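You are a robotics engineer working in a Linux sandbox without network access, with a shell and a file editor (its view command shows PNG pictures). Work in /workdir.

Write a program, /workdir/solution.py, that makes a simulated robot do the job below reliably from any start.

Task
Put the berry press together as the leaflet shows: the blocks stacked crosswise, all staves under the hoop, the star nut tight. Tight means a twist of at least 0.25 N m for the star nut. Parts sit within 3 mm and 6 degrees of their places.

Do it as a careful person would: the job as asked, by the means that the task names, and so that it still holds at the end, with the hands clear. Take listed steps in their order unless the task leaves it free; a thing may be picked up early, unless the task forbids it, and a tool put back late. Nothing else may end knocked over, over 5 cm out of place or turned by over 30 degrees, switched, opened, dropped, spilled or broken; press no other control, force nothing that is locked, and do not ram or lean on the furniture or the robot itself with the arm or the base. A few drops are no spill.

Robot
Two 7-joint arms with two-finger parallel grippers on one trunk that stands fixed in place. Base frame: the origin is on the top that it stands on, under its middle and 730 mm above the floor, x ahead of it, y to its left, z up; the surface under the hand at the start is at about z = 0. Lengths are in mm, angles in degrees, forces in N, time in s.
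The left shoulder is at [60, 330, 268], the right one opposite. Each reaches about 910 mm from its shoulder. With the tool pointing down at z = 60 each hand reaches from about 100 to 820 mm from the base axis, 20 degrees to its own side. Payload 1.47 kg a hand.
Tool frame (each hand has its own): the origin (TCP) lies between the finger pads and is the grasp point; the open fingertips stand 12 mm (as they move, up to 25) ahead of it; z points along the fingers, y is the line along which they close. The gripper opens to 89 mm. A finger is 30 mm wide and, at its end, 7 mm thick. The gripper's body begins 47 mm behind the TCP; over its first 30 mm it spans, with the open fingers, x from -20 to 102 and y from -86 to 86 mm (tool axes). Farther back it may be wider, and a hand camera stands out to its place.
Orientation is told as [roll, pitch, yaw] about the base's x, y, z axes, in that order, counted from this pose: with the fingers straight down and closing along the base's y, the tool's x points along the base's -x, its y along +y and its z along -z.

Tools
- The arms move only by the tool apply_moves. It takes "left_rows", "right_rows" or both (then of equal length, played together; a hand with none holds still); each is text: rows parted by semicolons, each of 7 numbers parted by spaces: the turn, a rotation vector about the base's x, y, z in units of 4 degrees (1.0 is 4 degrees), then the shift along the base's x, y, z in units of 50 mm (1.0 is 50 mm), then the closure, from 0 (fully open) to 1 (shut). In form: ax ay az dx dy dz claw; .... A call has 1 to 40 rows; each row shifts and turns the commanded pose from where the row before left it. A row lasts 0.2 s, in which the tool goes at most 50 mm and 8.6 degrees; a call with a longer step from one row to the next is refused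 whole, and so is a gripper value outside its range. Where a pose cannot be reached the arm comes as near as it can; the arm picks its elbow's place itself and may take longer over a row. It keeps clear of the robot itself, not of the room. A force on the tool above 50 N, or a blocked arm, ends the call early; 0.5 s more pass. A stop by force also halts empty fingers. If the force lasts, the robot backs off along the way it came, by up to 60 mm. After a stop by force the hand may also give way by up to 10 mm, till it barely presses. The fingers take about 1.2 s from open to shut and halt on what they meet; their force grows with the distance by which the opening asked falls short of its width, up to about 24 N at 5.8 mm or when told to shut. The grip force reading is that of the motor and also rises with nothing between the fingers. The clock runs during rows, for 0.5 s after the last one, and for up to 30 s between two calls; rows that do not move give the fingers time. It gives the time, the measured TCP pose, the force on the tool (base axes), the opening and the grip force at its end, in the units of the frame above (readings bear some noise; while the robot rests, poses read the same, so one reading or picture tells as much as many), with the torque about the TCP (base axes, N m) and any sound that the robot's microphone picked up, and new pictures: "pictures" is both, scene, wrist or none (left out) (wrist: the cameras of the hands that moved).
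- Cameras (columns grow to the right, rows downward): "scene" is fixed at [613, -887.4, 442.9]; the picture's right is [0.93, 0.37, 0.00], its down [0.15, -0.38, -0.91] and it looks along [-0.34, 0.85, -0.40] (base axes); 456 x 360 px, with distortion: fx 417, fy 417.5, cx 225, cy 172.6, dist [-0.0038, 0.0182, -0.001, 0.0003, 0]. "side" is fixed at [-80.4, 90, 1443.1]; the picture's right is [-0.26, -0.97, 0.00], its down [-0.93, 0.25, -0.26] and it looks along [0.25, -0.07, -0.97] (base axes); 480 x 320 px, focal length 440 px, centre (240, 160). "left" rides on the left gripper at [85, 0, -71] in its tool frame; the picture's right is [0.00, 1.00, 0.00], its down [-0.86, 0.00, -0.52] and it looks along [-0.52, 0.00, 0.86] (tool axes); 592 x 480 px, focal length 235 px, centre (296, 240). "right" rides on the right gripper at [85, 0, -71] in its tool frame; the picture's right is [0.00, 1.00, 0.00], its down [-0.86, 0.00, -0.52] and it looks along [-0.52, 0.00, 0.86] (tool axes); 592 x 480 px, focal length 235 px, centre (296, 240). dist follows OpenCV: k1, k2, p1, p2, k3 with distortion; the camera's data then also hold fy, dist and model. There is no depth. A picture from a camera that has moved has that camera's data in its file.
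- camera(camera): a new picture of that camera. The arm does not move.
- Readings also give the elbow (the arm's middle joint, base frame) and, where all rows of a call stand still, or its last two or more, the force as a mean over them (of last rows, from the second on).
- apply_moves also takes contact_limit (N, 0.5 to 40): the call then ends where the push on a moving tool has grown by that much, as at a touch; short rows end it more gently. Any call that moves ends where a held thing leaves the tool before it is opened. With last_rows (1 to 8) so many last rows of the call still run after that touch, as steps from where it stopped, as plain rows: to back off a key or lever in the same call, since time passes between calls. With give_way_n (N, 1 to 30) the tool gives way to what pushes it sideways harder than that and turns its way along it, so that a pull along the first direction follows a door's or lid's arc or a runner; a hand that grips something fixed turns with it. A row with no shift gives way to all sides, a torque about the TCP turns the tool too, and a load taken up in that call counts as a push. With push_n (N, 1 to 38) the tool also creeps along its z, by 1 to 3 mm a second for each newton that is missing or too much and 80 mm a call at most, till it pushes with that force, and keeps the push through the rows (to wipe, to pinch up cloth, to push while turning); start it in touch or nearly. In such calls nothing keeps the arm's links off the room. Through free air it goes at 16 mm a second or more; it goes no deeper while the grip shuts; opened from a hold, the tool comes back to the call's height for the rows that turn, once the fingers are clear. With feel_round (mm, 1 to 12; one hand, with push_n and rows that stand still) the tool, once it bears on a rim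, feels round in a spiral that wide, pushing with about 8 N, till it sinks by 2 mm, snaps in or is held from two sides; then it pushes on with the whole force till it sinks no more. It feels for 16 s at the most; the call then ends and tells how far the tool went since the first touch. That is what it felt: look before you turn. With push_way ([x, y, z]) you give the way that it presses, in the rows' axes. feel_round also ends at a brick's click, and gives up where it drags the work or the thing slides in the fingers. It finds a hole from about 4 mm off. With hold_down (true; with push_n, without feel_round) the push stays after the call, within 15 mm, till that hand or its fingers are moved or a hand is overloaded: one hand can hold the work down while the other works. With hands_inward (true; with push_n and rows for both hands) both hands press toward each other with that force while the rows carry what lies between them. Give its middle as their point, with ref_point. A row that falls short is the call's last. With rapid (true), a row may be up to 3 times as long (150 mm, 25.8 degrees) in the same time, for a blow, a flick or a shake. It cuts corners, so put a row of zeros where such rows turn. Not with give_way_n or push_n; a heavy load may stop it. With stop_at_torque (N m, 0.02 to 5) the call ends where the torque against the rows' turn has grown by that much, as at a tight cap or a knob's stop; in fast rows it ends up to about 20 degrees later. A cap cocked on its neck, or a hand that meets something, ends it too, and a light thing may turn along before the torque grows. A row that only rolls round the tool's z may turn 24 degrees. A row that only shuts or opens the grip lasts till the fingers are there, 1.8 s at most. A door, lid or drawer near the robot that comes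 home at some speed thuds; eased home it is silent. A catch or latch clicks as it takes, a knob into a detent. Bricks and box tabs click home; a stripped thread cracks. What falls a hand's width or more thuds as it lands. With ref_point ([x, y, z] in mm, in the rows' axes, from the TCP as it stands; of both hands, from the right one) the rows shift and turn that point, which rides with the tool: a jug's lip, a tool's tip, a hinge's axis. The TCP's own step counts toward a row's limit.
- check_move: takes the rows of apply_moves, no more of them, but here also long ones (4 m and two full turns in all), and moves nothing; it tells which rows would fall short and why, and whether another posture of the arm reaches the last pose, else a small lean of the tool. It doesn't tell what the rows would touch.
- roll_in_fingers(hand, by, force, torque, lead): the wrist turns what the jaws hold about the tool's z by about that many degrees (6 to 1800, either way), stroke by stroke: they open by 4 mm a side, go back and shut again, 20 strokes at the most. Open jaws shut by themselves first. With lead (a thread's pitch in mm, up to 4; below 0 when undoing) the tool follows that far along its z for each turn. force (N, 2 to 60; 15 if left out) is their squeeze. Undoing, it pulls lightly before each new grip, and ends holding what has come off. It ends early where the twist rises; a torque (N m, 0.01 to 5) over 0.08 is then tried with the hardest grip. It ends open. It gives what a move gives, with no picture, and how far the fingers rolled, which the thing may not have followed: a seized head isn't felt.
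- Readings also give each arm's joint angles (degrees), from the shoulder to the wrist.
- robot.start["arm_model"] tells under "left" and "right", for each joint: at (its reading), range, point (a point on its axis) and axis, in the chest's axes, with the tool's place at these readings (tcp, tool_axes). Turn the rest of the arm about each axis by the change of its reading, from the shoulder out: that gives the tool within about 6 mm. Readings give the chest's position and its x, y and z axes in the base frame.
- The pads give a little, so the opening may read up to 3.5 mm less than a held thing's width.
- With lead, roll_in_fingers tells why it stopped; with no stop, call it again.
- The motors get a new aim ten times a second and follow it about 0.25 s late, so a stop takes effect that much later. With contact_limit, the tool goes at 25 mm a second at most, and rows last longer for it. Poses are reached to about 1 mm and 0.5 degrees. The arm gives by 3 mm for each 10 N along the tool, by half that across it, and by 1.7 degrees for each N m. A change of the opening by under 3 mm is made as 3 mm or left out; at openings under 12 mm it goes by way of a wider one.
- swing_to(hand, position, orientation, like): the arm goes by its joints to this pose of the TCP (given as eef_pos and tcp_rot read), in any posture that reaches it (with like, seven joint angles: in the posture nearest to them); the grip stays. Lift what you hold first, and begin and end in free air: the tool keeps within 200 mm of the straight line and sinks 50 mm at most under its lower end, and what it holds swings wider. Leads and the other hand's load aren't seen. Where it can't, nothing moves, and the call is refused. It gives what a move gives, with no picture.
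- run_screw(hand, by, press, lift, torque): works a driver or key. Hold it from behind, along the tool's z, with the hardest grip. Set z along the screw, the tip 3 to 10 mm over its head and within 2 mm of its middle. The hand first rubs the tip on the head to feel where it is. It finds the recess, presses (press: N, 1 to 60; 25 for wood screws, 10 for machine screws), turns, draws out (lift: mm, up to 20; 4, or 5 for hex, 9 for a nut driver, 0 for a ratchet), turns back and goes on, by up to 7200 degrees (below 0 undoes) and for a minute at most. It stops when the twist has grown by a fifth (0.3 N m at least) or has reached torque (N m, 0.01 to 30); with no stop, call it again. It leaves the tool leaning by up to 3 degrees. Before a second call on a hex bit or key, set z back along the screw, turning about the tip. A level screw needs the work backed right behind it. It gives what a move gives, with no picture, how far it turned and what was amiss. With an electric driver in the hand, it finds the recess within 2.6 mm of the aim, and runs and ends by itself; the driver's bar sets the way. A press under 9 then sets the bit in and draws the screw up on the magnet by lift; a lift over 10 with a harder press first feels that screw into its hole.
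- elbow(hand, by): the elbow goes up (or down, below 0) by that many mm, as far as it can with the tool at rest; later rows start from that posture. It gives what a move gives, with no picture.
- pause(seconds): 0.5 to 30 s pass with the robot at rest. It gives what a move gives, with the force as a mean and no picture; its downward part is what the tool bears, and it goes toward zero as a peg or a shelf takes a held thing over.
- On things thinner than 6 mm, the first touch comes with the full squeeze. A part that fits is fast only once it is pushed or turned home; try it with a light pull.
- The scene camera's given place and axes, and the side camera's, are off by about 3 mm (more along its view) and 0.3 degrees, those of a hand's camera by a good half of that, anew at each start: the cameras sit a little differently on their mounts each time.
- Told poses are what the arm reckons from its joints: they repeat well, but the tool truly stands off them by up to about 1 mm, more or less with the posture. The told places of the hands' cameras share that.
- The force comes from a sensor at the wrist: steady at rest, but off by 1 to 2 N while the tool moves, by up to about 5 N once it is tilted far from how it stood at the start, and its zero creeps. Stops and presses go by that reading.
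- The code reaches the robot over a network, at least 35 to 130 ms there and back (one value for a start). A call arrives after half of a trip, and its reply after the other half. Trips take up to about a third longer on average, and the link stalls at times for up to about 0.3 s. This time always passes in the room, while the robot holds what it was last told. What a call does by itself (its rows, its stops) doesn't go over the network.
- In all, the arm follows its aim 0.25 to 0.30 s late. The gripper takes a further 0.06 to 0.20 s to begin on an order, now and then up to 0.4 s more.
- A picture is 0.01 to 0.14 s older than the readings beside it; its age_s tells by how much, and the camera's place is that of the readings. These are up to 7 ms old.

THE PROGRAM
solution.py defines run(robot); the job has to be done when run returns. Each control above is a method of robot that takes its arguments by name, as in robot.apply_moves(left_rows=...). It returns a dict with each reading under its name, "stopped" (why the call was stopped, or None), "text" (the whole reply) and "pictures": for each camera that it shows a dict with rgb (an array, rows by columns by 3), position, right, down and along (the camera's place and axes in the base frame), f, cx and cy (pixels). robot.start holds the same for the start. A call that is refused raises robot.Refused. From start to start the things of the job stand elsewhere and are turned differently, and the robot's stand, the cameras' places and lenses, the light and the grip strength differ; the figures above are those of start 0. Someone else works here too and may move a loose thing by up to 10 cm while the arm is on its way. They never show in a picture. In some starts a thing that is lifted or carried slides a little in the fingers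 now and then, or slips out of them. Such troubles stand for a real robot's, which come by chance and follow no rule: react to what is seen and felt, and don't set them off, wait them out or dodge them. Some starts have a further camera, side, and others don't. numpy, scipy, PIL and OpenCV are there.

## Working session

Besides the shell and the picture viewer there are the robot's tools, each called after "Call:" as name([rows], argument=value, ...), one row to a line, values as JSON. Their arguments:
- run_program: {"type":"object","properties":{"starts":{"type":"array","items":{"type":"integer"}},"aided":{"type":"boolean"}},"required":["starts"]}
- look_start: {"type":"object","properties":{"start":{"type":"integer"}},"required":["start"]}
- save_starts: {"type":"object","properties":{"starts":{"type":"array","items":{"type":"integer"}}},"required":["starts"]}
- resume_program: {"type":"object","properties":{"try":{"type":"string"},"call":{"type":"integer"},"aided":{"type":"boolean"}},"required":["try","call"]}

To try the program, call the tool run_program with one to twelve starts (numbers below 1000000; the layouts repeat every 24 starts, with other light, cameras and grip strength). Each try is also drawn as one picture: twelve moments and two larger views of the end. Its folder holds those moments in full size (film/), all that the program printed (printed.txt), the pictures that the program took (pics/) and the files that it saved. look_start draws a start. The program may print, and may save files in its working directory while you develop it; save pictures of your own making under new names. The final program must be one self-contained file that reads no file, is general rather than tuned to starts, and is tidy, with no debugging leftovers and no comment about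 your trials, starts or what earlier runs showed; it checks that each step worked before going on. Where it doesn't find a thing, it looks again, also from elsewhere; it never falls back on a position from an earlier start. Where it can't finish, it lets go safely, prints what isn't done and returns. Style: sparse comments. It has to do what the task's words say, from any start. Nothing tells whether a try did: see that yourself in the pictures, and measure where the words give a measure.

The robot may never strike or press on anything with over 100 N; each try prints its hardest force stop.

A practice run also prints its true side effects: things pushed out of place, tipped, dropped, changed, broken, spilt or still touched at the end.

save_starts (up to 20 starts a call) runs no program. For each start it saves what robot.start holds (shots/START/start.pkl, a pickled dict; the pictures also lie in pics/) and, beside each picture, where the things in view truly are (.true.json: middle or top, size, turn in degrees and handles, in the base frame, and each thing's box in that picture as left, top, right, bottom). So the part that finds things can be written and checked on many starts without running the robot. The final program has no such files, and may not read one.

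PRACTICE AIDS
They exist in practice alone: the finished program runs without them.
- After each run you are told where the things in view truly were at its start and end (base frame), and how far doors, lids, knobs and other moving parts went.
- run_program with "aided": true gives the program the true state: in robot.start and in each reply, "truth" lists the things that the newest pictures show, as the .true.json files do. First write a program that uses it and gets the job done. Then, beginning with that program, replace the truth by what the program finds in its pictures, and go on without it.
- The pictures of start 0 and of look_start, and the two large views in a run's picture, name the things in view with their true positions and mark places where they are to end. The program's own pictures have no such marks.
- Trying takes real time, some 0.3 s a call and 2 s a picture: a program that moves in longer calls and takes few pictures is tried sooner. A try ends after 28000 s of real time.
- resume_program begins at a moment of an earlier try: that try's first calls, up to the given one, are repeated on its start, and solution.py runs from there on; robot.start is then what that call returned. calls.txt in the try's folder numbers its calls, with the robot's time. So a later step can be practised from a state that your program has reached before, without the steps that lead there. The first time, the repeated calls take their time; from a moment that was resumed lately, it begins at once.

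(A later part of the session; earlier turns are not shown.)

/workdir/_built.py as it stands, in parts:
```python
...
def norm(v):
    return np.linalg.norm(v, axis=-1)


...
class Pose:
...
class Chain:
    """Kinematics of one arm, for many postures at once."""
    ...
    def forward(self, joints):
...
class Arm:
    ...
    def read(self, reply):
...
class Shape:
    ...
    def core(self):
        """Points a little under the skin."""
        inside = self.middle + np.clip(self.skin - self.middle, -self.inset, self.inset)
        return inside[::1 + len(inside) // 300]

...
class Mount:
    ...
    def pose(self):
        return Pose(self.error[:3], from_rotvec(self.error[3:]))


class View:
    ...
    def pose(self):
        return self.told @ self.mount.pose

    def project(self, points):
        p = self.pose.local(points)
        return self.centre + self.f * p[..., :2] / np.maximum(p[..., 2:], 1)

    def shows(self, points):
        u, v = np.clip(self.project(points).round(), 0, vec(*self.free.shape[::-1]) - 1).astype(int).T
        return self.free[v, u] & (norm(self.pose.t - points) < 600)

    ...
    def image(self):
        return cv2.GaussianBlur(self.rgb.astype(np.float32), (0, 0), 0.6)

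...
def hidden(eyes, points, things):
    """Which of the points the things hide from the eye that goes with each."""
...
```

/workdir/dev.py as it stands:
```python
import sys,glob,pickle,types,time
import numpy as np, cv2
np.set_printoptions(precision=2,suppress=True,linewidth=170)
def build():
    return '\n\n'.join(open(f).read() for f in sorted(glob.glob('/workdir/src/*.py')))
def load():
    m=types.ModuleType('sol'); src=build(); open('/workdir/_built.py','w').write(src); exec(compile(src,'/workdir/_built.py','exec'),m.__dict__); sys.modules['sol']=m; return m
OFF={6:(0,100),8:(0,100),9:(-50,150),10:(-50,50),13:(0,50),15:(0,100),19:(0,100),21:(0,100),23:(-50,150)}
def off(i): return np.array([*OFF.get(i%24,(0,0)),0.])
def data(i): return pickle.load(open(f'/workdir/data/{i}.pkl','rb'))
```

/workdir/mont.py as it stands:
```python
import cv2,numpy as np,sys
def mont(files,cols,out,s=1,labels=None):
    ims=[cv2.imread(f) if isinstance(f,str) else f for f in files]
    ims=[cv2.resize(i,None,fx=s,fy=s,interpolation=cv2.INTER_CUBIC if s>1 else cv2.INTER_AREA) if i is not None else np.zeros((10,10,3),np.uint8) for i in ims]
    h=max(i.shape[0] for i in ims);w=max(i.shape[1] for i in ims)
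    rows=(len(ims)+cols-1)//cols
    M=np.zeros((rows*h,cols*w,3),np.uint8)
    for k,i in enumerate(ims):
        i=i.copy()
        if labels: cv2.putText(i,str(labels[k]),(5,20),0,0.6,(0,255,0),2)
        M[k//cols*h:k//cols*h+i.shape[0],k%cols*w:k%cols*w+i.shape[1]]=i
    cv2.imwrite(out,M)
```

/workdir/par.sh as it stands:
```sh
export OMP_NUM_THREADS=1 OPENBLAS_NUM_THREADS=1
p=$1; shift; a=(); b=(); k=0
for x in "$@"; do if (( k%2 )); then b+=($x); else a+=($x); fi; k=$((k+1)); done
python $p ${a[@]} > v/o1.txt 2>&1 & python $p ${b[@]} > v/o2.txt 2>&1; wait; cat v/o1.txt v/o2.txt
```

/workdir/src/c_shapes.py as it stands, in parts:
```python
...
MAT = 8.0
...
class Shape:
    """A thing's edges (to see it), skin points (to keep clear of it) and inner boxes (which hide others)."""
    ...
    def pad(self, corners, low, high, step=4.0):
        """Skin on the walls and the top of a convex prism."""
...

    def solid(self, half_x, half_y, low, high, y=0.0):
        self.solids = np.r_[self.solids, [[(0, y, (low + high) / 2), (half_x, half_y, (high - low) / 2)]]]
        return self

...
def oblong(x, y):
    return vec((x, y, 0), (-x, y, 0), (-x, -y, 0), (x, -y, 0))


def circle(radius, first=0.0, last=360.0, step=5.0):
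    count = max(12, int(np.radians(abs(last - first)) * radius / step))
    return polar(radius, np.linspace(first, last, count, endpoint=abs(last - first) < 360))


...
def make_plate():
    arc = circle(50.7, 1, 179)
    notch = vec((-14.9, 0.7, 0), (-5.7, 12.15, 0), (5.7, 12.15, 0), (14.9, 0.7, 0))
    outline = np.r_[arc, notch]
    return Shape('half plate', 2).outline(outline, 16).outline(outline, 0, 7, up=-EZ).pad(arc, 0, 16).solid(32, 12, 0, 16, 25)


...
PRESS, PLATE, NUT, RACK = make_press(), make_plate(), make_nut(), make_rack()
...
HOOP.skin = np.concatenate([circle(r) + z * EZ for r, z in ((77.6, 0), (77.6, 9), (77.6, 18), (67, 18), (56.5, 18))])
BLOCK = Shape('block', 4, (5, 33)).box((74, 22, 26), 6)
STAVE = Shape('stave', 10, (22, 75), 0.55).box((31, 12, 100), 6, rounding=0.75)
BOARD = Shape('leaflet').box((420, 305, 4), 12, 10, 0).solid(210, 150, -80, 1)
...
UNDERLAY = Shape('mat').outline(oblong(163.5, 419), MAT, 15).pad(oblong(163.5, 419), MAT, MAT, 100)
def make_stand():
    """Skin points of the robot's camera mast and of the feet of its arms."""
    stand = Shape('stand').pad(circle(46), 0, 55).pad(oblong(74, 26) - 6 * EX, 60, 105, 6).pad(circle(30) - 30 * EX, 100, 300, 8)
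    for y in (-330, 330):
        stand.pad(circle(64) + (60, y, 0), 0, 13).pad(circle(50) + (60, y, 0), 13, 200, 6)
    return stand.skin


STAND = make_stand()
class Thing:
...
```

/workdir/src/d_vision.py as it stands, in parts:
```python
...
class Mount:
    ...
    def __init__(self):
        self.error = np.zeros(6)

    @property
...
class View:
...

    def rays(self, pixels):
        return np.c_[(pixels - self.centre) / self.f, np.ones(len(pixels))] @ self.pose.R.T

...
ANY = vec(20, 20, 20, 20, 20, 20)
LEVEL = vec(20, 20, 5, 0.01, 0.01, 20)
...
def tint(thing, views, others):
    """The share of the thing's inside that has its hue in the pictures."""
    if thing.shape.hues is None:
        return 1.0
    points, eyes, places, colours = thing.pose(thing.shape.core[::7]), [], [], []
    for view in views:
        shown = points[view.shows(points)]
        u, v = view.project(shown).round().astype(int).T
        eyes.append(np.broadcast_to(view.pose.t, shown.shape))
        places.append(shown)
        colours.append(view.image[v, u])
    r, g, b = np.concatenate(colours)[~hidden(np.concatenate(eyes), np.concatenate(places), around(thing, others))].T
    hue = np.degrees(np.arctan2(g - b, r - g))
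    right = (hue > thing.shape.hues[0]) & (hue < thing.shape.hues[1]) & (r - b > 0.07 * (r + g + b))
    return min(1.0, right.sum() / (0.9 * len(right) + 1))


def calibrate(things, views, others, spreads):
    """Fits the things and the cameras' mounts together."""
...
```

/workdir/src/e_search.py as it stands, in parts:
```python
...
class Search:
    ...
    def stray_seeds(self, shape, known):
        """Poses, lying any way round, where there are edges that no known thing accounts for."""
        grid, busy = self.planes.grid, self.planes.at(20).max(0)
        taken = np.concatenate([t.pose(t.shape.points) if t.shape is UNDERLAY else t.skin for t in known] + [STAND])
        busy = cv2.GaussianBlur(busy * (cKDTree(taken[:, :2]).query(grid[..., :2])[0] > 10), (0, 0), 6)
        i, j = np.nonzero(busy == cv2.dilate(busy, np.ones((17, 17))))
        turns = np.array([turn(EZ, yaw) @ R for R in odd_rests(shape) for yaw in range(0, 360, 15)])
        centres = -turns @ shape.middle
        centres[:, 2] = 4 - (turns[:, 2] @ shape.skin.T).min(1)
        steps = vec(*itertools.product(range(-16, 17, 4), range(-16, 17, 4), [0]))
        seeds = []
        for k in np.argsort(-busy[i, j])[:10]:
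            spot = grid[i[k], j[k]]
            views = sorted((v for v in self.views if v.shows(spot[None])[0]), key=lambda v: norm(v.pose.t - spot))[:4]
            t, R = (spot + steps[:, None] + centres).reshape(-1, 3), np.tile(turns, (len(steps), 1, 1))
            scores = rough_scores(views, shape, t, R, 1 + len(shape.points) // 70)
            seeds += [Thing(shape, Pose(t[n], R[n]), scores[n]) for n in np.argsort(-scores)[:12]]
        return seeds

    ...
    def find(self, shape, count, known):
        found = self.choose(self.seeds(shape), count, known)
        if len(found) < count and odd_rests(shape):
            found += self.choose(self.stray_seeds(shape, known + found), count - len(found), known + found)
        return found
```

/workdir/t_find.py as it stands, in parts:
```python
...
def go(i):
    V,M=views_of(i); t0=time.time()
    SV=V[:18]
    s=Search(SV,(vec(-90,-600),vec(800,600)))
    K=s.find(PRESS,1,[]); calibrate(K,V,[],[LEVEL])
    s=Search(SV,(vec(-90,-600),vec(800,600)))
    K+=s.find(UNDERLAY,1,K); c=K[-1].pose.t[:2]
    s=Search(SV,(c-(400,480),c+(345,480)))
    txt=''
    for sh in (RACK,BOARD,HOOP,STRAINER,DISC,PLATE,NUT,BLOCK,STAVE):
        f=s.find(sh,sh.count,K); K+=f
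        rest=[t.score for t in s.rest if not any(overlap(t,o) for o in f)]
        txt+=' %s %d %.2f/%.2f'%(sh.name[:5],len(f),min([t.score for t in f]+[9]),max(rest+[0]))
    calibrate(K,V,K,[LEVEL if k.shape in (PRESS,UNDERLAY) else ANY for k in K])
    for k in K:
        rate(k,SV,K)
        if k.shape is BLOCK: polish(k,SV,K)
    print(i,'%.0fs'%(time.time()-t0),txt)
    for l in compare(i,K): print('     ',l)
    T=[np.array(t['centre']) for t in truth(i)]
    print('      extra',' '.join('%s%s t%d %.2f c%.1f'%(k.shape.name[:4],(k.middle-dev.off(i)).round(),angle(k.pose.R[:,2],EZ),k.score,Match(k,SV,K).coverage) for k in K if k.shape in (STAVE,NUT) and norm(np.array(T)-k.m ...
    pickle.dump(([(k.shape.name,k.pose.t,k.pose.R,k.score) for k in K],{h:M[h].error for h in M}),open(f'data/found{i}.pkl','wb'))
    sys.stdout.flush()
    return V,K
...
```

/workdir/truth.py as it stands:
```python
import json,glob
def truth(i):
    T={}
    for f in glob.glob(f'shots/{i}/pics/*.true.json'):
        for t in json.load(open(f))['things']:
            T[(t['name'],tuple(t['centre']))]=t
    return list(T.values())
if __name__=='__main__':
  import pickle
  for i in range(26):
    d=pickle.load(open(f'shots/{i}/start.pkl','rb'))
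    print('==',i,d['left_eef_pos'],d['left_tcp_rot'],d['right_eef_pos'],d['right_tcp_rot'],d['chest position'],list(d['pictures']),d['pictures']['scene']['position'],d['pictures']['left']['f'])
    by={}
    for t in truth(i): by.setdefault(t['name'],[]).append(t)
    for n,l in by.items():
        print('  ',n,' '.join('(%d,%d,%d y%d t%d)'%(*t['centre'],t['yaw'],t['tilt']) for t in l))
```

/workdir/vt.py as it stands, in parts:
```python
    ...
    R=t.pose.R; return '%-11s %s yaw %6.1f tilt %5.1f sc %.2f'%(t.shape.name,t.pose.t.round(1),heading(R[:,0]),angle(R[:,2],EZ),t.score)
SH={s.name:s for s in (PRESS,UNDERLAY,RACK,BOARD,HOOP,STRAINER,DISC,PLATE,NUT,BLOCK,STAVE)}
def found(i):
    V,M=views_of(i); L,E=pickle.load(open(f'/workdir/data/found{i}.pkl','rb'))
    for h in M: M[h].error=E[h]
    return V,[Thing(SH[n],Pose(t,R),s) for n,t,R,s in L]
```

View /workdir/v/a.png

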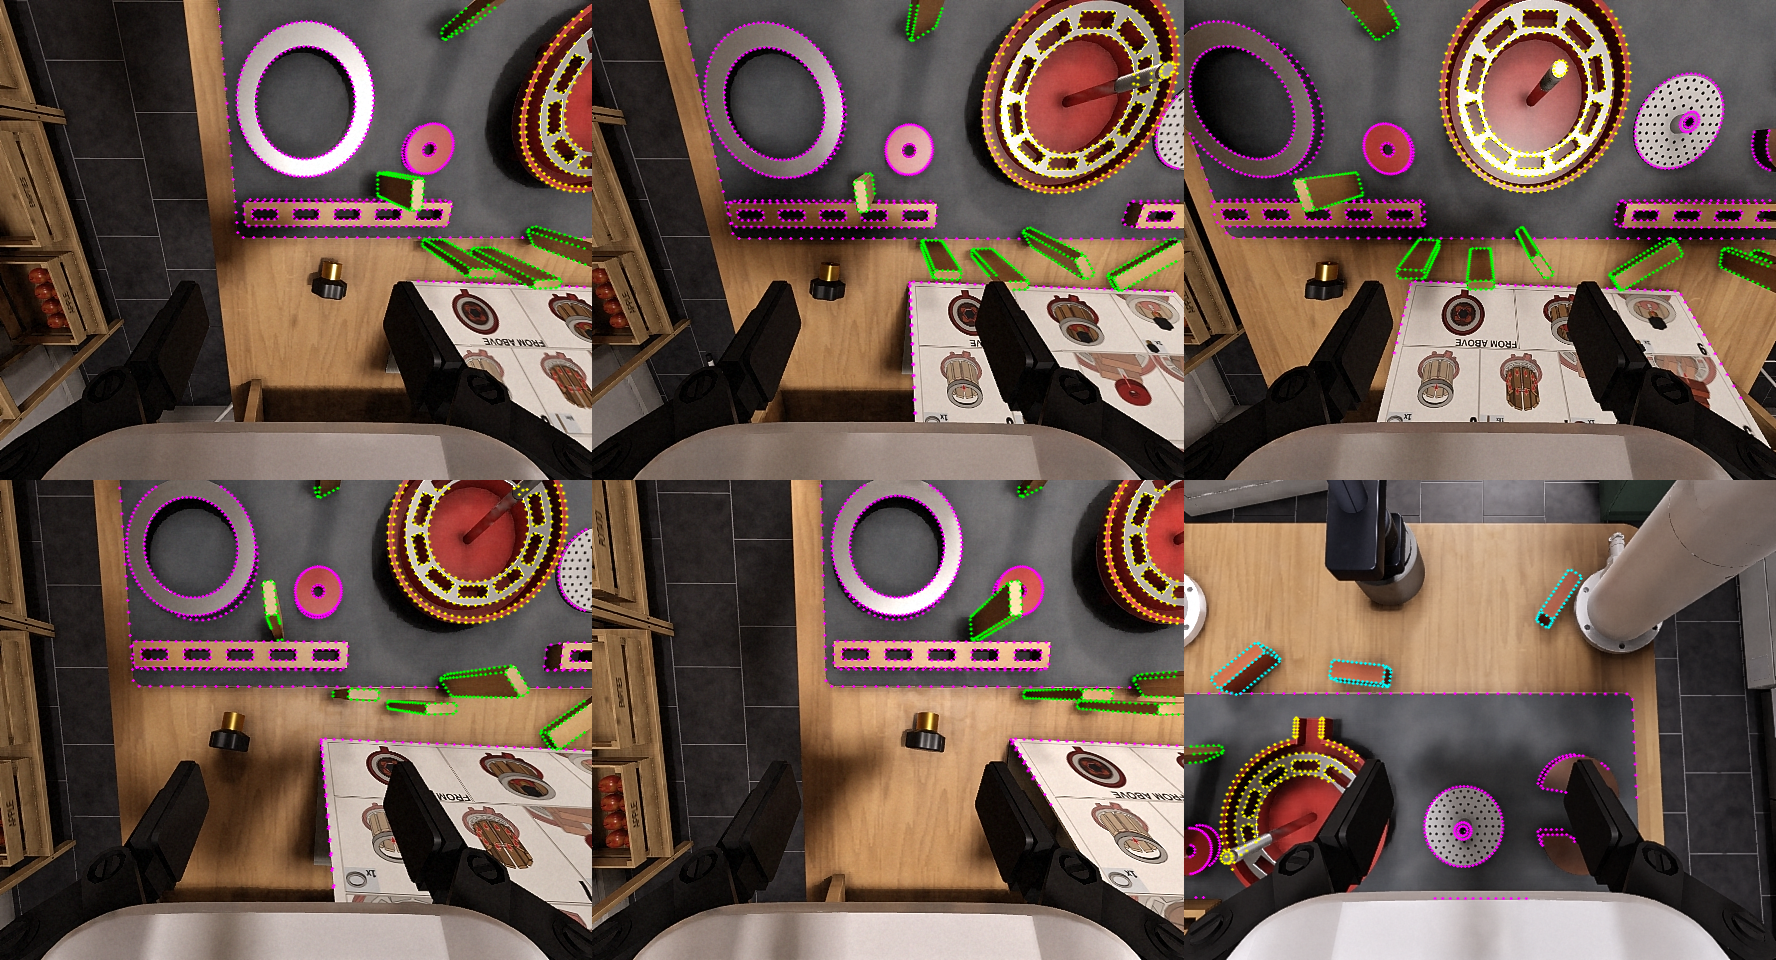

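```bash
cd /workdir && cat > t1.py <<'E'
from vt import *
for i in range(24):
    V,K=found(i); SV=V[:18]; T=np.array([t['centre'] for t in truth(i)]); txt=''
    for h in (0,1):
        for sh in (BLOCK,STAVE,UNDERLAY):
            C=[]
            for k in K:
                if k.shape is sh and (sh is UNDERLAY or norm(T-k.middle).min()<6):
                    P=k.pose(sh.core[::7]) if sh is not UNDERLAY else k.pose(np.c_[np.random.uniform(-150,150,200),np.random.uniform(-400,400,200),np.full(200,8)])
                    for v in SV[h::2]:
                        Q=P[v.shows(P)]; Q=Q[~hidden(v.pose.t,Q,[o for o in K if o is not k])]
                        u,w=v.project(Q).round().astype(int).T; C.append(v.image[w,u])
            r,g,b=np.concatenate(C).T
            if sh is UNDERLAY: txt+=' mat %3d %3d %3d |'%(np.median(r),np.median(g),np.median(b))
            else: txt+=' %s %s s%.2f'%(sh.name[0],np.percentile(np.degrees(np.arctan2(g-b,r-g)),[5,50,95]).round().astype(int),np.percentile((r-b)/(r+g+b),5))
    print(i,txt)
E
python t1.py
```

```text
0  b [14 18 20] s0.23 s [34 43 55] s0.14 mat  86  83  81 | b [10 19 22] s0.26 s [30 38 52] s0.16 mat  76  72  70 |
1  b [14 21 26] s0.18 s [35 44 63] s0.15 mat  70  72  70 | b [13 21 24] s0.23 s [28 37 53] s0.17 mat  89  85  79 |
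2  b [13 19 25] s0.15 s [38 46 58] s0.10 mat  86  93  99 | b [12 21 25] s0.23 s [28 51 59] s0.11 mat  74  78  80 |
3  b [12 17 22] s0.07 s [31 37 50] s0.14 mat  94  91  95 | b [11 19 22] s0.26 s [27 36 50] s0.14 mat  90  85  85 |
4  b [14 20 23] s0.21 s [32 42 52] s0.17 mat 100  98  94 | b [13 21 23] s0.27 s [32 39 55] s0.16 mat  82  82  80 |
5  b [13 16 21] s0.20 s [32 41 52] s0.13 mat  88  88  91 | b [13 19 23] s0.18 s [31 40 54] s0.12 mat  83  82  85 |
6  b [16 21 25] s0.18 s [35 45 57] s0.14 mat  99  96  95 | b [15 24 26] s0.22 s [37 44 64] s0.14 mat  97 100 100 |
7  b [16 21 25] s0.28 s [35 40 60] s0.12 mat 113 107  99 | b [16 28 37] s0.22 s [38 55 85] s0.10 mat  79  87  80 |
8  b [16 19 25] s0.17 s [35 41 56] s0.13 mat 100 102 105 | b [15 21 25] s0.26 s [33 40 55] s0.14 mat 102  99  98 |
9  b [12 20 26] s0.29 s [33 39 54] s0.19 mat  65  60  52 | b [13 23 45] s0.07 s [28 37 57] s0.17 mat  77  74  67 |
10  b [14 20 24] s0.26 s [34 40 57] s0.15 mat  93  91  81 | b [12 22 63] s0.05 s [31 46 59] s0.15 mat  74  74  70 |
11  b [16 20 25] s0.21 s [36 42 60] s0.10 mat 115 117 122 | b [11 18 22] s0.22 s [28 35 49] s0.16 mat 111  98  95 |
12  b [12 17 22] s0.18 s [33 40 53] s0.11 mat 102 100 102 | b [11 22 25] s0.17 s [31 41 58] s0.13 mat  90  88  87 |
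13  b [17 21 23] s0.24 s [36 43 59] s0.13 mat 101  99  95 | b [13 20 26] s0.18 s [30 39 53] s0.15 mat 100  96  91 |
14  b [16 22 27] s0.28 s [36 44 61] s0.15 mat  91  89  81 | b [13 22 26] s0.23 s [28 42 58] s0.17 mat  97  88  80 |
15  b [15 20 27] s0.17 s [35 43 60] s0.10 mat 110 107 107 | b [15 22 26] s0.21 s [35 46 58] s0.15 mat 103 102 101 |
16  b [16 22 26] s0.22 s [34 42 55] s0.16 mat 111 105  98 | b [15 26 28] s0.20 s [35 47 63] s0.12 mat  97  99  94 |
17  b [15 19 24] s0.21 s [35 41 59] s0.10 mat 106 109 114 | b [14 21 24] s0.25 s [33 42 57] s0.12 mat  98 100 102 |
18  b [17 21 23] s0.21 s [37 43 58] s0.11 mat 103 104 107 | b [15 20 24] s0.17 s [30 42 56] s0.10 mat 110 109 115 |
19  b [13 19 23] s0.27 s [33 40 53] s0.13 mat  88  83  83 | b [13 19 24] s0.21 s [29 40 53] s0.16 mat  89  85  82 |
20  b [15 19 23] s0.24 s [35 41 54] s0.16 mat  89  88  84 | b [13 21 24] s0.30 s [31 39 55] s0.16 mat  80  80  76 |
21  b [15 18 22] s0.21 s [33 40 56] s0.12 mat  95  90  91 | b [13 24 26] s0.24 s [31 38 57] s0.13 mat 103 100  99 |
22  b [14 19 24] s0.26 s [34 41 55] s0.15 mat 113 108 105 | b [15 19 24] s0.18 s [32 41 56] s0.12 mat 101  98  98 |
23  b [12 18 23] s0.24 s [32 39 51] s0.18 mat  91  82  78 | b [11 22 41] s0.07 s [27 36 53] s0.15 mat  84  78  73 |
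```

```bash
cd /workdir && python - <<'E'
s=open('src/c_shapes.py').read()
s=s.replace("""    def solid(self, half_x, half_y, low, high, y=0.0):
        self.solids = np.r_[self.solids, [[(0, y, (low + high) / 2)""","""    def solid(self, half_x, half_y, low, high, x=0.0, y=0.0):
        self.solids = np.r_[self.solids, [[(x, y, (low + high) / 2)""").replace("solid(32, 12, 0, 16, 25)","solid(32, 12, 0, 16, y=25)")
s=s.replace("""    \"\"\"Skin points of the robot's camera mast and of the feet of its arms.\"\"\"
    stand = Shape('stand').pad(circle(46), 0, 55).pad(oblong(74, 26) - 6 * EX, 60, 105, 6).pad(circle(30) - 30 * EX, 100, 300, 8)
    for y in (-330, 330):
        stand.pad(circle(64) + (60, y, 0), 0, 13).pad(circle(50) + (60, y, 0), 13, 200, 6)
    return stand.skin
""","""    \"\"\"The robot's camera mast and the feet of its arms.\"\"\"
    stand = Shape('stand').pad(circle(46), 0, 55).pad(oblong(74, 26) - 6 * EX, 60, 105, 6).pad(circle(30) - 30 * EX, 100, 300, 8)
    for y in (-330, 330):
        stand.pad(circle(64) + (60, y, 0), 0, 13).pad(circle(50) + (60, y, 0), 13, 200, 6).solid(42, 42, 14, 300, 60, y)
    return stand.solid(32, 32, 0, 85).solid(74, 26, 85, 104, -6)
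""")
s=s.replace("(5, 33))","(4, 35))").replace("(22, 75), 0.55)","(22, 80), 0.53)")
open('src/c_shapes.py','w').write(s)
s=open('src/e_search.py').read()
s=s.replace(" for t in known] + [STAND])"," for t in known])")
open('src/e_search.py','w').write(s)
s=open('src/d_vision.py').read()
s=s.replace("""        self.error = np.zeros(6)
""","""        self.error, self.white = np.zeros(6), np.ones(3)
""")
s=s.replace("""        u, v = view.project(shown).round().astype(int).T
        eyes.append""","""        eyes.append""").replace("colours.append(view.image[v, u])","colours.append(view.colours(shown) / view.mount.white)")
s=s.replace("""    def rays(self, pixels):""","""    def colours(self, points):
        u, v = self.project(points).round().astype(int).T
        return self.image[v, u]

    def rays(self, pixels):""")
s+='''

def balance(views, mat):
    """Takes the grey mat as each camera's white."""
    points = mat.pose(vec(*itertools.product(range(-140, 141, 20), range(-400, 401, 20), [MAT])))
    for mount in {view.mount for view in views}:
        colours = np.concatenate([view.colours(points[view.shows(points)]) for view in views if view.mount is mount]) + 1
        shares = colours / colours.mean(1, keepdims=True)
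        mount.white = np.median(shares[np.ptp(shares, axis=1) < 0.35], 0)
'''
open('src/d_vision.py','w').write(s)
s=open('t_find.py').read()
s=s.replace("K=s.find(PRESS,1,[]); calibrate(K,V,[],[LEVEL])","K=s.find(PRESS,1,[]); calibrate(K,V,[],[LEVEL]); K.append(Thing(STAND,Pose()))")
s=s.replace("c=K[-1].pose.t[:2]","c=K[-1].pose.t[:2]; balance(SV,K[-1])")
s=s.replace("    calibrate(K,V,K,[LEVEL if k.shape in (PRESS,UNDERLAY) else ANY for k in K])\n    for k in K:","    L=[k for k in K if k.shape is not STAND]; calibrate(L,V,K,[LEVEL if k.shape in (PRESS,UNDERLAY) else ANY for k in L])\n    for k in L:")
open('t_find.py','w').write(s)
s=open('vt.py').read()
s=s.replace("(PRESS,UNDERLAY,RACK,BOARD","(STAND,PRESS,UNDERLAY,RACK,BOARD")
open('vt.py','w').write(s)
E
(bash par.sh t_find.py $(seq 0 23) | cut -c1-220 | sed 's/ rack.*half/ half/' | grep -v extra) > v/find.txt 2>&1 &
cd /workdir; python -c "
import json
d=json.load(open('shots/0/pics/000_scene.true.json')); print({k:(v if k!='things' else v[3]) for k,v in d.items()})"; ls runs/004_start0 runs/005_start12; cat m5.py | head -60
```

```text
{'time_s': 0.0, 'things': {'name': 'press block', 'centre': [190.0, 344.0, 21.0], 'size': [74.0, 22.0, 26.0], 'yaw': 106.0, 'tilt': 0, 'foot_top_z': [8.0, 34.0], 'box': [239, 121, 248, 136]}}
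runs/004_start0:
calls.txt
film
film.png
l0.pkl
l0.png
l1.pkl
l1.png
l2.pkl
l2.png
l3.pkl
l3.png
l4.pkl
l4.png
l5.pkl
l5.png
l6.pkl
l6.png
pics
printed.txt
solution.py

runs/005_start12:
b0.pkl
b0.png
b1.pkl
b1.png
b2.pkl
b2.png
b3.pkl
b3.png
calls.txt
film
film.png
h0.pkl
h0.png
h1.pkl
h1.png
l0.pkl
l0.png
l1.pkl
l1.png
l2.pkl
l2.png
l3.pkl
l3.png
l4.pkl
l4.png
l5.pkl
l5.png
l6.pkl
l6.png
n0.pkl
n0.png
n1.pkl
n1.png
p0.pkl
p0.png
pics
printed.txt
s0.pkl
s0.png
s1.pkl
s1.png
solution.py
from m4 import *
def fit2(C,model,x,ws=(5,4,3,2,1.5,1.5),rad=260,show=None):
    x=np.array(x,float); P=model(x,C[0])[0]; C=[c for c in C if np.hypot(*(c.c-P.mean(0))[:2])<rad]
    for w in ws:
        obs=[find(c,*model(x,c)[:2],w) for c in C]
        vis=[model(x,c)[2] if len(model(x,c))>2 else True for c in C]
        res=lambda x:np.concatenate([(((c.proj(model(x,c)[0])-m)*n).sum(1))[ok&v] for c,(m,n,ok),v in zip(C,obs,vis)])
        r=res(x); J=np.array([(res(x+1e-3*e)-r)/1e-3 for e in np.eye(len(x))]).T; W=1/(1+(r/(.3*w))**2)
        x=x-np.linalg.solve(J.T@(J*W[:,None])+1e-2*np.eye(len(x)),J.T@(W*r))
    if show is not None:
        for c in sorted(C,key=lambda c:np.linalg.norm(c.c-P.mean(0)))[:2]:
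            m=model(x,c); P=m[0][m[2]] if len(m)>2 else m[0]; uv=c.proj(P).mean(0); im=np.pad(draw(c,P,None,3),((200,200),(200,200),(0,0))); u,v=np.clip(uv*3,0,[1776,1440]).astype(int); show.append(im[v:v+400,u:u+400])
    return x
def rings(x,c,spec):
    L=[];V=[]
    for z,r,side in spec:
        P,T=circ(x[0],x[1],z,r,48); L.append((P,T)); n=np.c_[T[:,1],-T[:,0],T[:,2]]; d=c.c-P; d/=np.linalg.norm(d,axis=1,keepdims=True); f=(n*d).sum(1)
        V.append(np.ones(48,bool) if side==0 else f*side>.2)
    return (*cat(L),np.concatenate(V))
def plate(x,c):
    cx,cy,z,R,g,a,b,e=x; t=np.radians(np.linspace(-80,80,25))
    arc=(np.c_[cx+R*np.cos(t),cy+R*np.sin(t),t*0+z],np.c_[-np.sin(t),np.cos(t),0*t])
    V=[[cx+g,cy+y,z] if k is None else [cx+k,cy+y,z] for k,y in((None,50),(None,a),(e,b),(e,-b),(None,-a),(None,-50))]
    P,T=poly(V,4); return cat([arc,(P[:-4],T[:-4])])
def star(x,c):
    cx,cy,z,yaw,r0,r1=x; t=np.radians(np.arange(0,360,5.))
    f=lambda t:np.c_[cx+(r0+r1*np.cos(6*(t-np.radians(yaw))))*np.cos(t),cy+(r0+r1*np.cos(6*(t-np.radians(yaw))))*np.sin(t),t*0+z]
    P=f(t);T=f(t+1e-3)-P; return P,T/np.linalg.norm(T,axis=1,keepdims=True)
def rect(cx,cy,z,a,b,n=5): return poly([[cx-a,cy-b,z],[cx+a,cy-b,z],[cx+a,cy+b,z],[cx-a,cy+b,z]],n)
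def rack(x,c):
    cx,cy,z,a,b,p,sa,sb=x
    return cat([rect(cx,cy,z,a,b,12)]+[rect(cx,cy+k*p,z,sa,sb,3) for k in range(-2,3)])
def leaf(x,c):
    cx,cy,z,yaw,el,w,h=x; u=Rot.from_euler('z',yaw,degrees=True).apply([[0,1,0],[np.cos(np.radians(el)),0,np.sin(np.radians(el))]]); o=np.array([cx,cy,z])
    return poly([o-w*u[0],o+w*u[0],o+w*u[0]+h*u[1],o-w*u[0]+h*u[1]],20)
if __name__=='__main__':
  S=[]
  for i in (12,20,3,14):
    C=cams(i); s=S if i==12 else None; print(i)
    print('strainer',fit2(C,lambda x,c:rings(x,c,[(x[2],x[3],0),(x[4],x[5],0),(x[4],x[6],0)]),[360,110,11,52,27,11,7],ws=(3,2,1.5,1.5),show=s))
    if i in(12,3): print('disc',fit2(C,lambda x,c:rings(x,c,[(x[2],x[3],0),(x[2],x[4],0)]),[390,-245,18,29,8],show=s))
    print('plate',fit2(C,plate,[365,260,24,51,1,13,6,13],ws=(3,2,2,1.5,1.5),show=s))
    print('mat',fit2(C,lambda x,c:rect(*x,40),[345,-73,8,163,417],rad=999))
    print('racks',fit2(C,rack,[470,-343,28,17,135,54,7,16],show=s),fit2(C,rack,[470,193,28,17,135,54,7,16]))
    if i==12:
        print('hoop',fit2(C,lambda x,c:rings(x,c,[(x[2],x[3],0),(x[2],x[4],0),(x[5],x[3],1),(x[6],x[4],-1)]),[335,-445,28,78,55,8,20],ws=(7,6,5,4,3,2,1.5,1.5),show=s))
        print('leaf',fit2(C,leaf,[594,-60,5,-9.3,57,210,310],rad=600,ws=(9,7,5,4,3,2,2)))
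        N=[load(f'runs/005_start12/n{k}.pkl') for k in (0,1)]
        for c in N:
            d=X[i][18:]; c.c=c.c+d[:3]@c.R; c.R=Rot.from_rotvec(np.radians(d[3:])).as_matrix()@c.R; c.im=cv2.GaussianBlur(c.rgb.astype(np.float32),(0,0),.6)
        t=tri([(N[0],413/1.6+96,262/1.6),(N[1],(1049-640)/1.6+96,222/1.6)]); print(t)
        print('nut',fit2(N+C,star,[*t,0,23.5,2],show=s,rad=200,ws=(3,3,2,2,1.5,1.5)))
  mont(S,4,'v/a.png')
```

```bash
cd /workdir && python - <<'E'
from mont import mont
mont([f'runs/005_start12/l{k}.png' for k in range(7)]+[f'runs/004_start0/l{k}.png' for k in range(5)],4,'v/a.png',s=0.75,labels=list(range(7))+list(range(5)))
E
```

```text
(no output)
```

View /workdir/v/a.png

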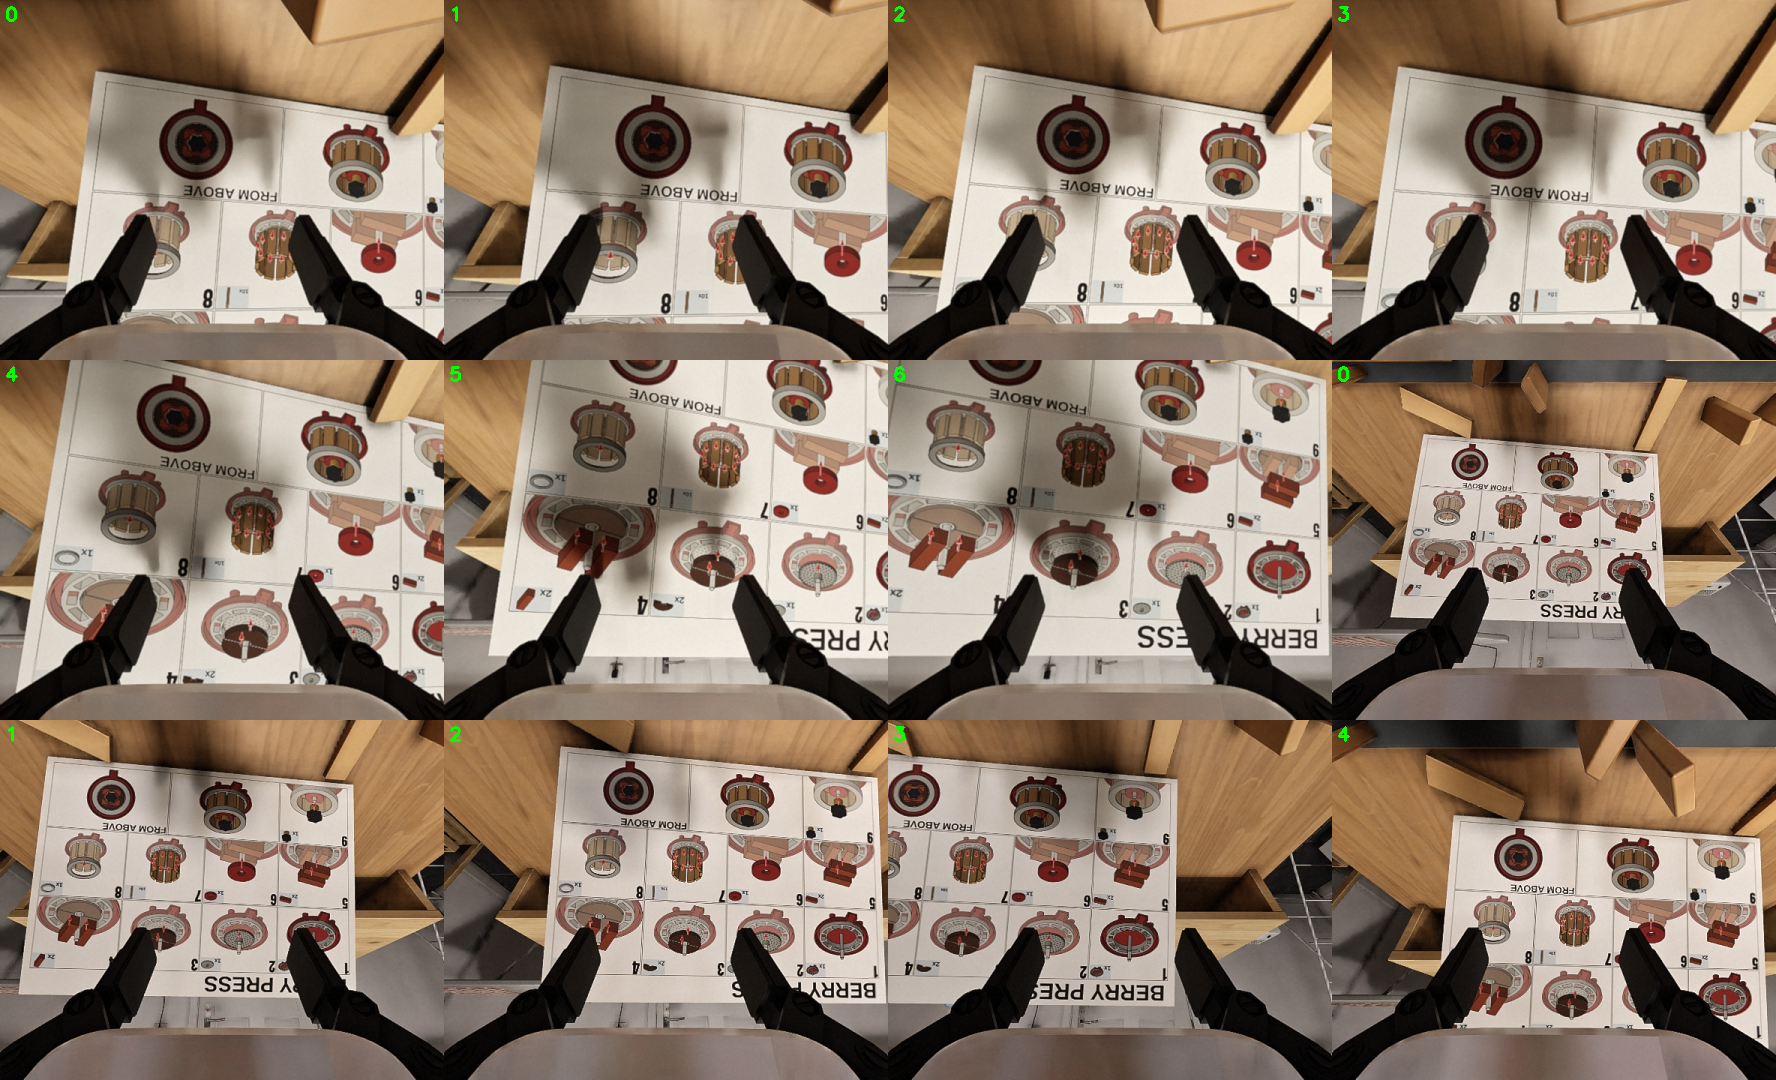

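```bash
cd /workdir && cat > t2.py <<'E'
from vt import *
V,K=found(12); B=[k for k in K if k.shape is BOARD][0]
L=[]
for k in range(7):
    p=pickle.load(open(f'runs/005_start12/l{k}.pkl','rb'))
    if k==0: print(p.keys())
    v=View.__new__(View); v.told=Pose(p['position'],np.c_[p['right'],p['down'],p['along']]); v.f=p['f']; v.centre=vec(p['cx'],p['cy'])-.5; v.mount=V[1].mount; v.rgb=p['rgb']; L.append(v)
def rect(v,x0,x1,y0,y1,res):
    X,Y=np.meshgrid(np.arange(x0,x1,res),np.arange(y1,y0,-res)); P=B.pose(np.stack([X,Y,X*0+2],-1)); uv=v.project(P).astype(np.float32)
    return cv2.remap(v.rgb,uv[...,0],uv[...,1],cv2.INTER_LANCZOS4)[...,::-1]
def stack(ims):
    ref=cv2.cvtColor(ims[0],cv2.COLOR_BGR2GRAY).astype(np.float32); out=[ims[0].astype(np.float32)]
    for im in ims[1:]:
        W=np.eye(2,3,dtype=np.float32)
        _,W=cv2.findTransformECC(ref,cv2.cvtColor(im,cv2.COLOR_BGR2GRAY).astype(np.float32),W,cv2.MOTION_AFFINE,(3,100,1e-6),None,15)
        out.append(cv2.warpAffine(im,W,ref.shape[::-1],flags=cv2.INTER_LINEAR|cv2.WARP_INVERSE_MAP).astype(np.float32))
    m=np.mean(out,0); m=m+1.2*(m-cv2.GaussianBlur(m,(0,0),7))
    return (255*np.clip(m/200,0,1)**.55).astype(np.uint8)
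a=stack([rect(L[k],95,165,-145,-75,.08) for k in range(5)])
b=stack([rect(L[k],105,195,25,115,.1) for k in (6,5)])
cv2.imwrite('v/above.png',a); cv2.imwrite('v/step4.png',b)
mont([a,b],2,'v/a.png')
E
python t2.py
```

```text
dict_keys(['position', 'right', 'down', 'along', 'f', 'cx', 'cy', 'age_s', 'rgb'])
```

View /workdir/v/a.png

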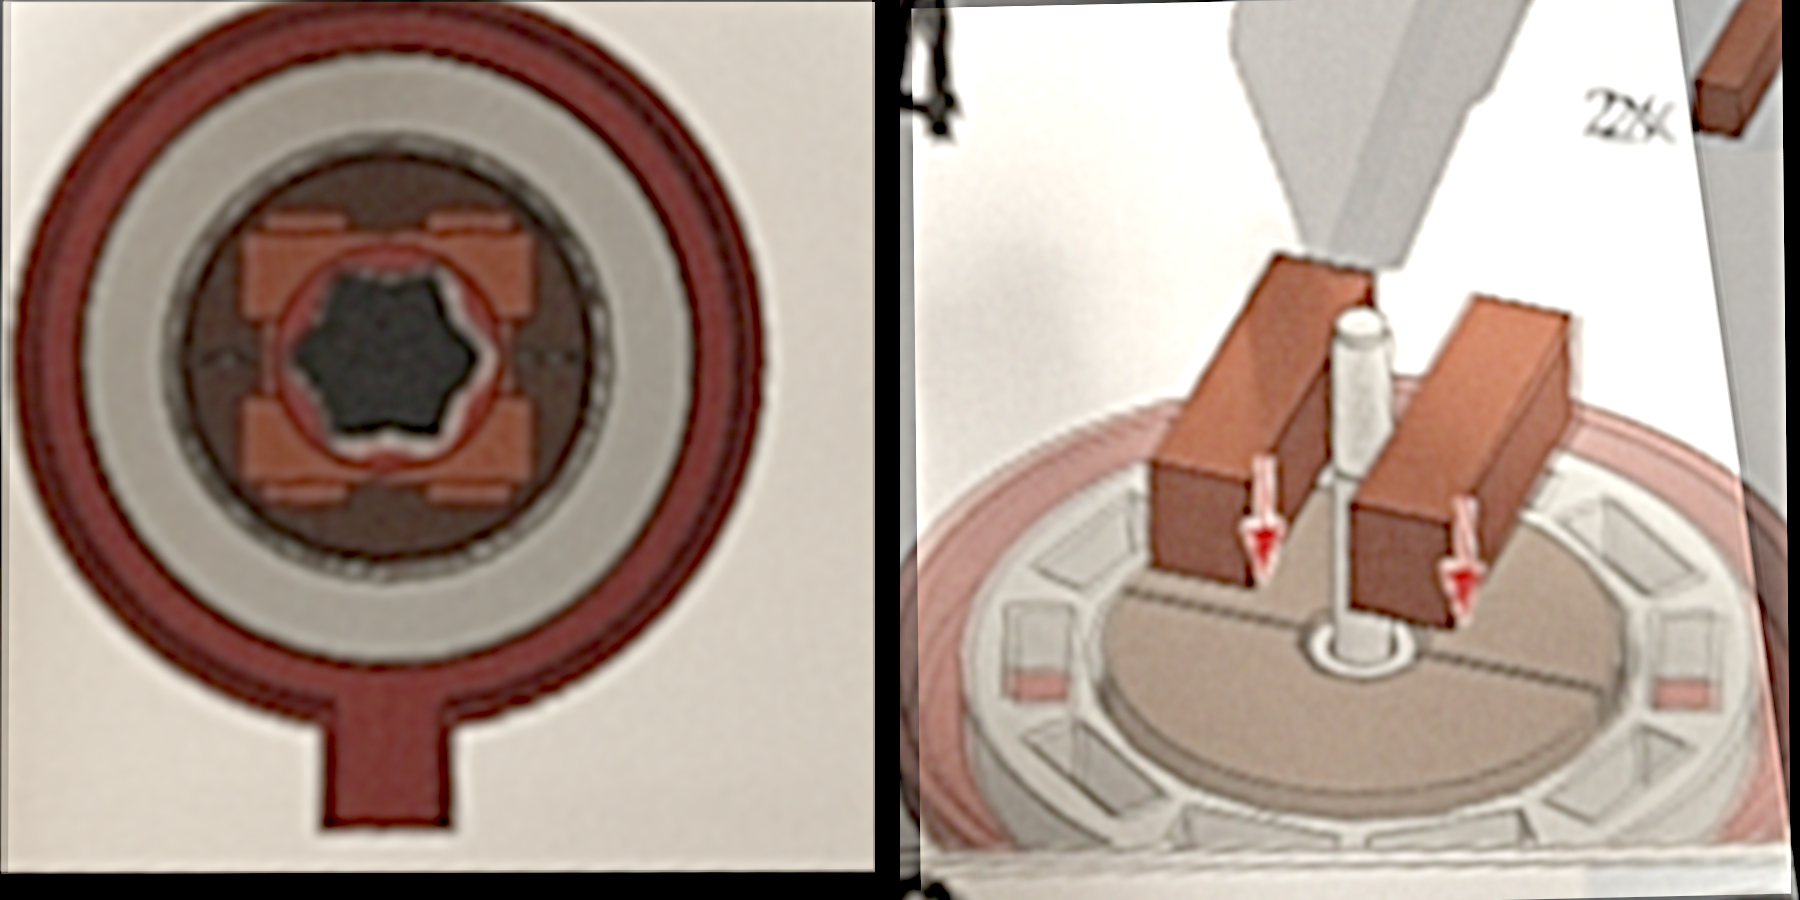

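```bash
cd /workdir; sleep 240; cat v/find.txt; python - <<'E'
import dev,pickle,numpy as np
S=dev.load()
st=pickle.load(open('shots/0/start.pkl','rb'))
for h in S.HANDS:
    c=S.Chain(st,h); print(c.limits.T); q=np.array([st[h+'_joint angles']]); t,R,p,a=c.forward(q); print(t,st[h+'_elbow']); print(np.c_[p[0],a[0]])
E
```

```text
[[-175. -116. -175.   -3. -175.  -95. -175.]
 [ 175.  118.  175.  181.  175.  178.  175.]]
[[362.52 146.73 324.5 ]] [46.2, 432.0, 548.1]
[[ 59.67 329.82 268.     0.     0.    -1.  ]
 [ 59.67 329.82 268.     0.93   0.38   0.  ]
 [  7.29 459.38 525.58   0.18  -0.44  -0.88]
 [ 45.77 431.36 547.49   0.65   0.72  -0.23]
 [308.7  199.85 571.43  -0.71   0.69   0.15]
 [308.7  199.85 571.43   0.7    0.72  -0.  ]
 [362.94 146.75 474.3    0.     0.     1.  ]]
[[-175. -116. -175.   -3. -175.  -95. -175.]
 [ 175.  118.  175.  181.  175.  178.  175.]]
[[ 376.87 -108.89  308.49]] [49.0, -383.0, 561.0]
[[  59.93 -330.18  268.      0.      0.      1.  ]
 [  59.93 -330.18  268.     -0.85    0.53    0.  ]
 [   8.78 -413.05  544.42   -0.17   -0.28    0.94]
 [  48.49 -382.76  560.8    -0.63    0.77    0.11]
 [ 319.12 -159.1   555.12    0.73    0.64   -0.23]
 [ 319.12 -159.1   555.12   -0.66    0.75   -0.  ]
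 [ 376.63 -109.11  458.29    0.      0.     -1.  ]]
```

```bash
cd /workdir && sleep 60; cat v/find.txt; grep -h -A3 -i "check_move\|in reach" runs/01*_start0/log.txt | head -20; head -c 1500 runs/019_start0/calls.txt
```

```text
0 28s  half  2 0.77/0.38 star  1 0.47/0.00 block 4 0.70/0.00 stave 10 0.68/0.54
2 30s  half  2 0.80/0.37 star  1 0.50/0.23 block 4 0.73/0.20 stave 10 0.62/0.48
4 27s  half  2 0.67/0.35 star  1 0.45/0.00 block 4 0.67/0.00 stave 10 0.60/0.48
6 28s  half  2 0.71/0.36 star  1 0.41/0.00 block 4 0.69/0.00 stave 10 0.63/0.45
8 29s  half  2 0.77/0.41 star  1 0.44/0.23 block 4 0.74/0.00 stave 10 0.70/0.48
10 28s  half  2 0.83/0.45 star  1 0.46/0.00 block 4 0.79/0.00 stave 10 0.71/0.51
12 29s  half  2 0.81/0.37 star  1 0.47/0.00 block 4 0.72/0.00 stave 10 0.62/0.44
14 28s  half  2 0.70/0.34 star  1 0.46/0.27 block 4 0.67/0.00 stave 10 0.54/0.49
      block [ 191. -372.   21.] y176 t0 err [0.5 0.7 0.6] dtilt 4.1 sc 0.75
16 27s  half  2 0.80/0.34 star  1 0.47/0.00 block 4 0.71/0.00 stave 10 0.70/0.50
18 27s  half  2 0.86/0.40 star  1 0.50/0.00 block 4 0.73/0.00 stave 10 0.72/0.52
20 29s  half  2 0.82/0.34 star  1 0.55/0.00 block 4 0.72/0.00 stave 10 0.70/0.48
22 32s  half  2 0.81/0.39 star  1 0.42/0.26 block 4 0.78/0.00 stave 10 0.65/0.48
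1 28s  half  2 0.84/0.39 star  1 0.46/0.23 block 4 0.78/0.00 stave 10 0.68/0.50
3 32s  half  2 0.86/0.42 star  1 0.43/0.34 block 4 0.79/0.00 stave 10 0.70/0.52
5 28s  half  2 0.70/0.38 star  1 0.46/0.00 block 4 0.69/0.00 stave 10 0.68/0.49
7 27s  half  2 0.77/0.38 star  1 0.48/0.00 block 4 0.77/0.00 stave 10 0.64/0.49
9 28s  half  2 0.74/0.38 star  1 0.44/0.24 block 4 0.63/0.00 stave 10 0.66/0.45
11 29s  half  2 0.75/0.36 star  1 0.47/0.00 block 4 0.68/0.00 stave 10 0.68/0.46
13 29s  half  2 0.80/0.41 star  1 0.48/0.00 block 4 0.77/0.00 stave 10 0.69/0.50
15 28s  half  2 0.80/0.43 star  1 0.57/0.00 block 4 0.74/0.00 stave 10 0.64/0.42
17 27s  half  2 0.65/0.39 star  1 0.39/0.22 block 4 0.72/0.00 stave 10 0.59/0.48
19 25s  half  2 0.58/0.39 star  1 0.44/0.00 block 4 0.66/0.00 stave 10 0.59/0.50
21 28s  half  2 0.80/0.38 star  1 0.49/0.00 block 4 0.73/0.00 stave 10 0.64/0.40
23 32s  half  2 0.83/0.36 star  1 0.46/0.00 block 4 0.78/0.00 stave 10 0.68/0.53
every row is in reach
down t105.5 [200.3 347.4  36.5] [  -0.1  -39.9 -163.9] F [-0.1  0.2  0. ] T [-0.01 -0.02  0.02] op 88.9 0.1 
want [200.71 347.07  36.28] [-10.4  -2.3  -0.9 160.3   3.3  61.9   2.1]
shut t107.5 [200.3 347.5  36.7] [  -0.1  -40.2 -163.9] F [-0.2 -0.1  0.2] T [0.01 0.01 0.  ] op 74.5 24.0 
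--
every row is in reach
down t127.0 [153.4  67.2  36.1] [ -6.9 -14.9 109. ] F [-0.1  0.6 -0.2] T [-0.08  0.   -0.01] op 88.9 0.0 
want [153.13  67.04  36.61] [ 69.7  -1.6   4.4 154.3  -8.8  42.9   9.5]
shut t129.1 [153.4  67.2  36.4] [ -6.9 -14.9 108.7] F [-0.2  0.4 -0.2] T [-0.05 -0.02 -0.01] op 74.1 23.3 
--
every row is in reach
down t154.8 [ 189.5 -277.    40.8] [  0.3 -32.4 174.8] F [-0.5  0.6 -0.8] T [-0.05 -0.04  0.01] op 37.6 0.0 
want [ 189.4  -277.27   40.87] [  9.5 -13.4   1.3 167.9  10.1  57.5   7.9]
shut t156.5 [ 189.5 -277.1   40.8] [  0.2 -32.5 174.7] F [-0.9  0.7 -0.9] T [-0.05 -0.05  0.01] op 22.0 24.4 
--
every row is in reach
down t177.7 [ 162.7 -424.3   33.5] [-10.3 -39.6 133.6] F [-0.1  1.9 -1.3] T [-0.08  0.07  0.08] op 88.9 0.0 
want [ 163.01 -424.18   33.13] [-50.1  -1.7  -2.2 160.8   7.4  61.4  -8.1]
shut t179.7 [ 162.8 -424.4   33.6] [-10.6 -39.5 133.8] F [ 0.2  2.  -0.8] T [-0.09  0.09  0.09] op 74.5 23.3 
1 6.6 s swing_to
2 8.3 s apply_moves
3 9.9 s swing_to
4 11.7 s apply_moves
5 11.8 s camera
6 13.7 s apply_moves
7 15.2 s apply_moves
8 15.3 s camera
9 16.9 s apply_moves
10 17.0 s camera
11 19.1 s apply_moves
12 20.4 s apply_moves
13 20.4 s camera
14 23.5 s swing_to
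15 24.3 s apply_moves
16 24.4 s camera
17 25.9 s apply_moves
18 26.0 s camera
19 30.3 s apply_moves
20 30.4 s camera
21 30.5 s camera
22 31.6 s apply_moves
23 32.8 s apply_moves
24 34.7 s apply_moves
25 34.8 s camera
26 36.4 s apply_moves
27 39.3 s swing_to
28 40.8 s apply_moves
29 41.6 s apply_moves
30 44.1 s swing_to
31 45.9 s apply_moves
32 47.8 s apply_moves
33 49.8 s apply_moves
34 51.8 s apply_moves
35 51.9 s camera
36 54.3 s swing_to
37 56.6 s apply_moves
38 56.7 s camera
39 58.8 s apply_moves
40 58.9 s camera
41 60.2 s apply_moves
42 61.6 s apply_moves
43 61.7 s camera
44 63.0 s apply_moves
45 64.0 s apply_moves
46 66.1 s swing_to
47 68.0 s apply_moves
48 69.8 s apply_moves
49 71.8 s apply_moves
50 74.0 s apply_moves
51 74.1 s camera
52 78.0 s swing_to
53 79.5 s apply_moves
54 79.5 s camera
55 81.5 s apply_moves
56 81.6 s camera
57 83.2 s apply_moves
58 84.7 s apply_moves
59 84.8 s camera
60 85.8 s apply_moves
61 88.0 s swing_to
62 90.6 s swing_to
63 91.6 s apply_moves
64 91.7 s camera
65 93.4 s apply_moves
66 96.0 s swing_to
67 97.6 s apply_moves
68 101.7 s swing_to
69 101.8 s check_move
70 103.8 s apply_moves
71 105.5 s apply_moves
72 107.5 s apply_moves
73 109.9 s apply_moves
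74 112.6 s swing_to
75 114.
```

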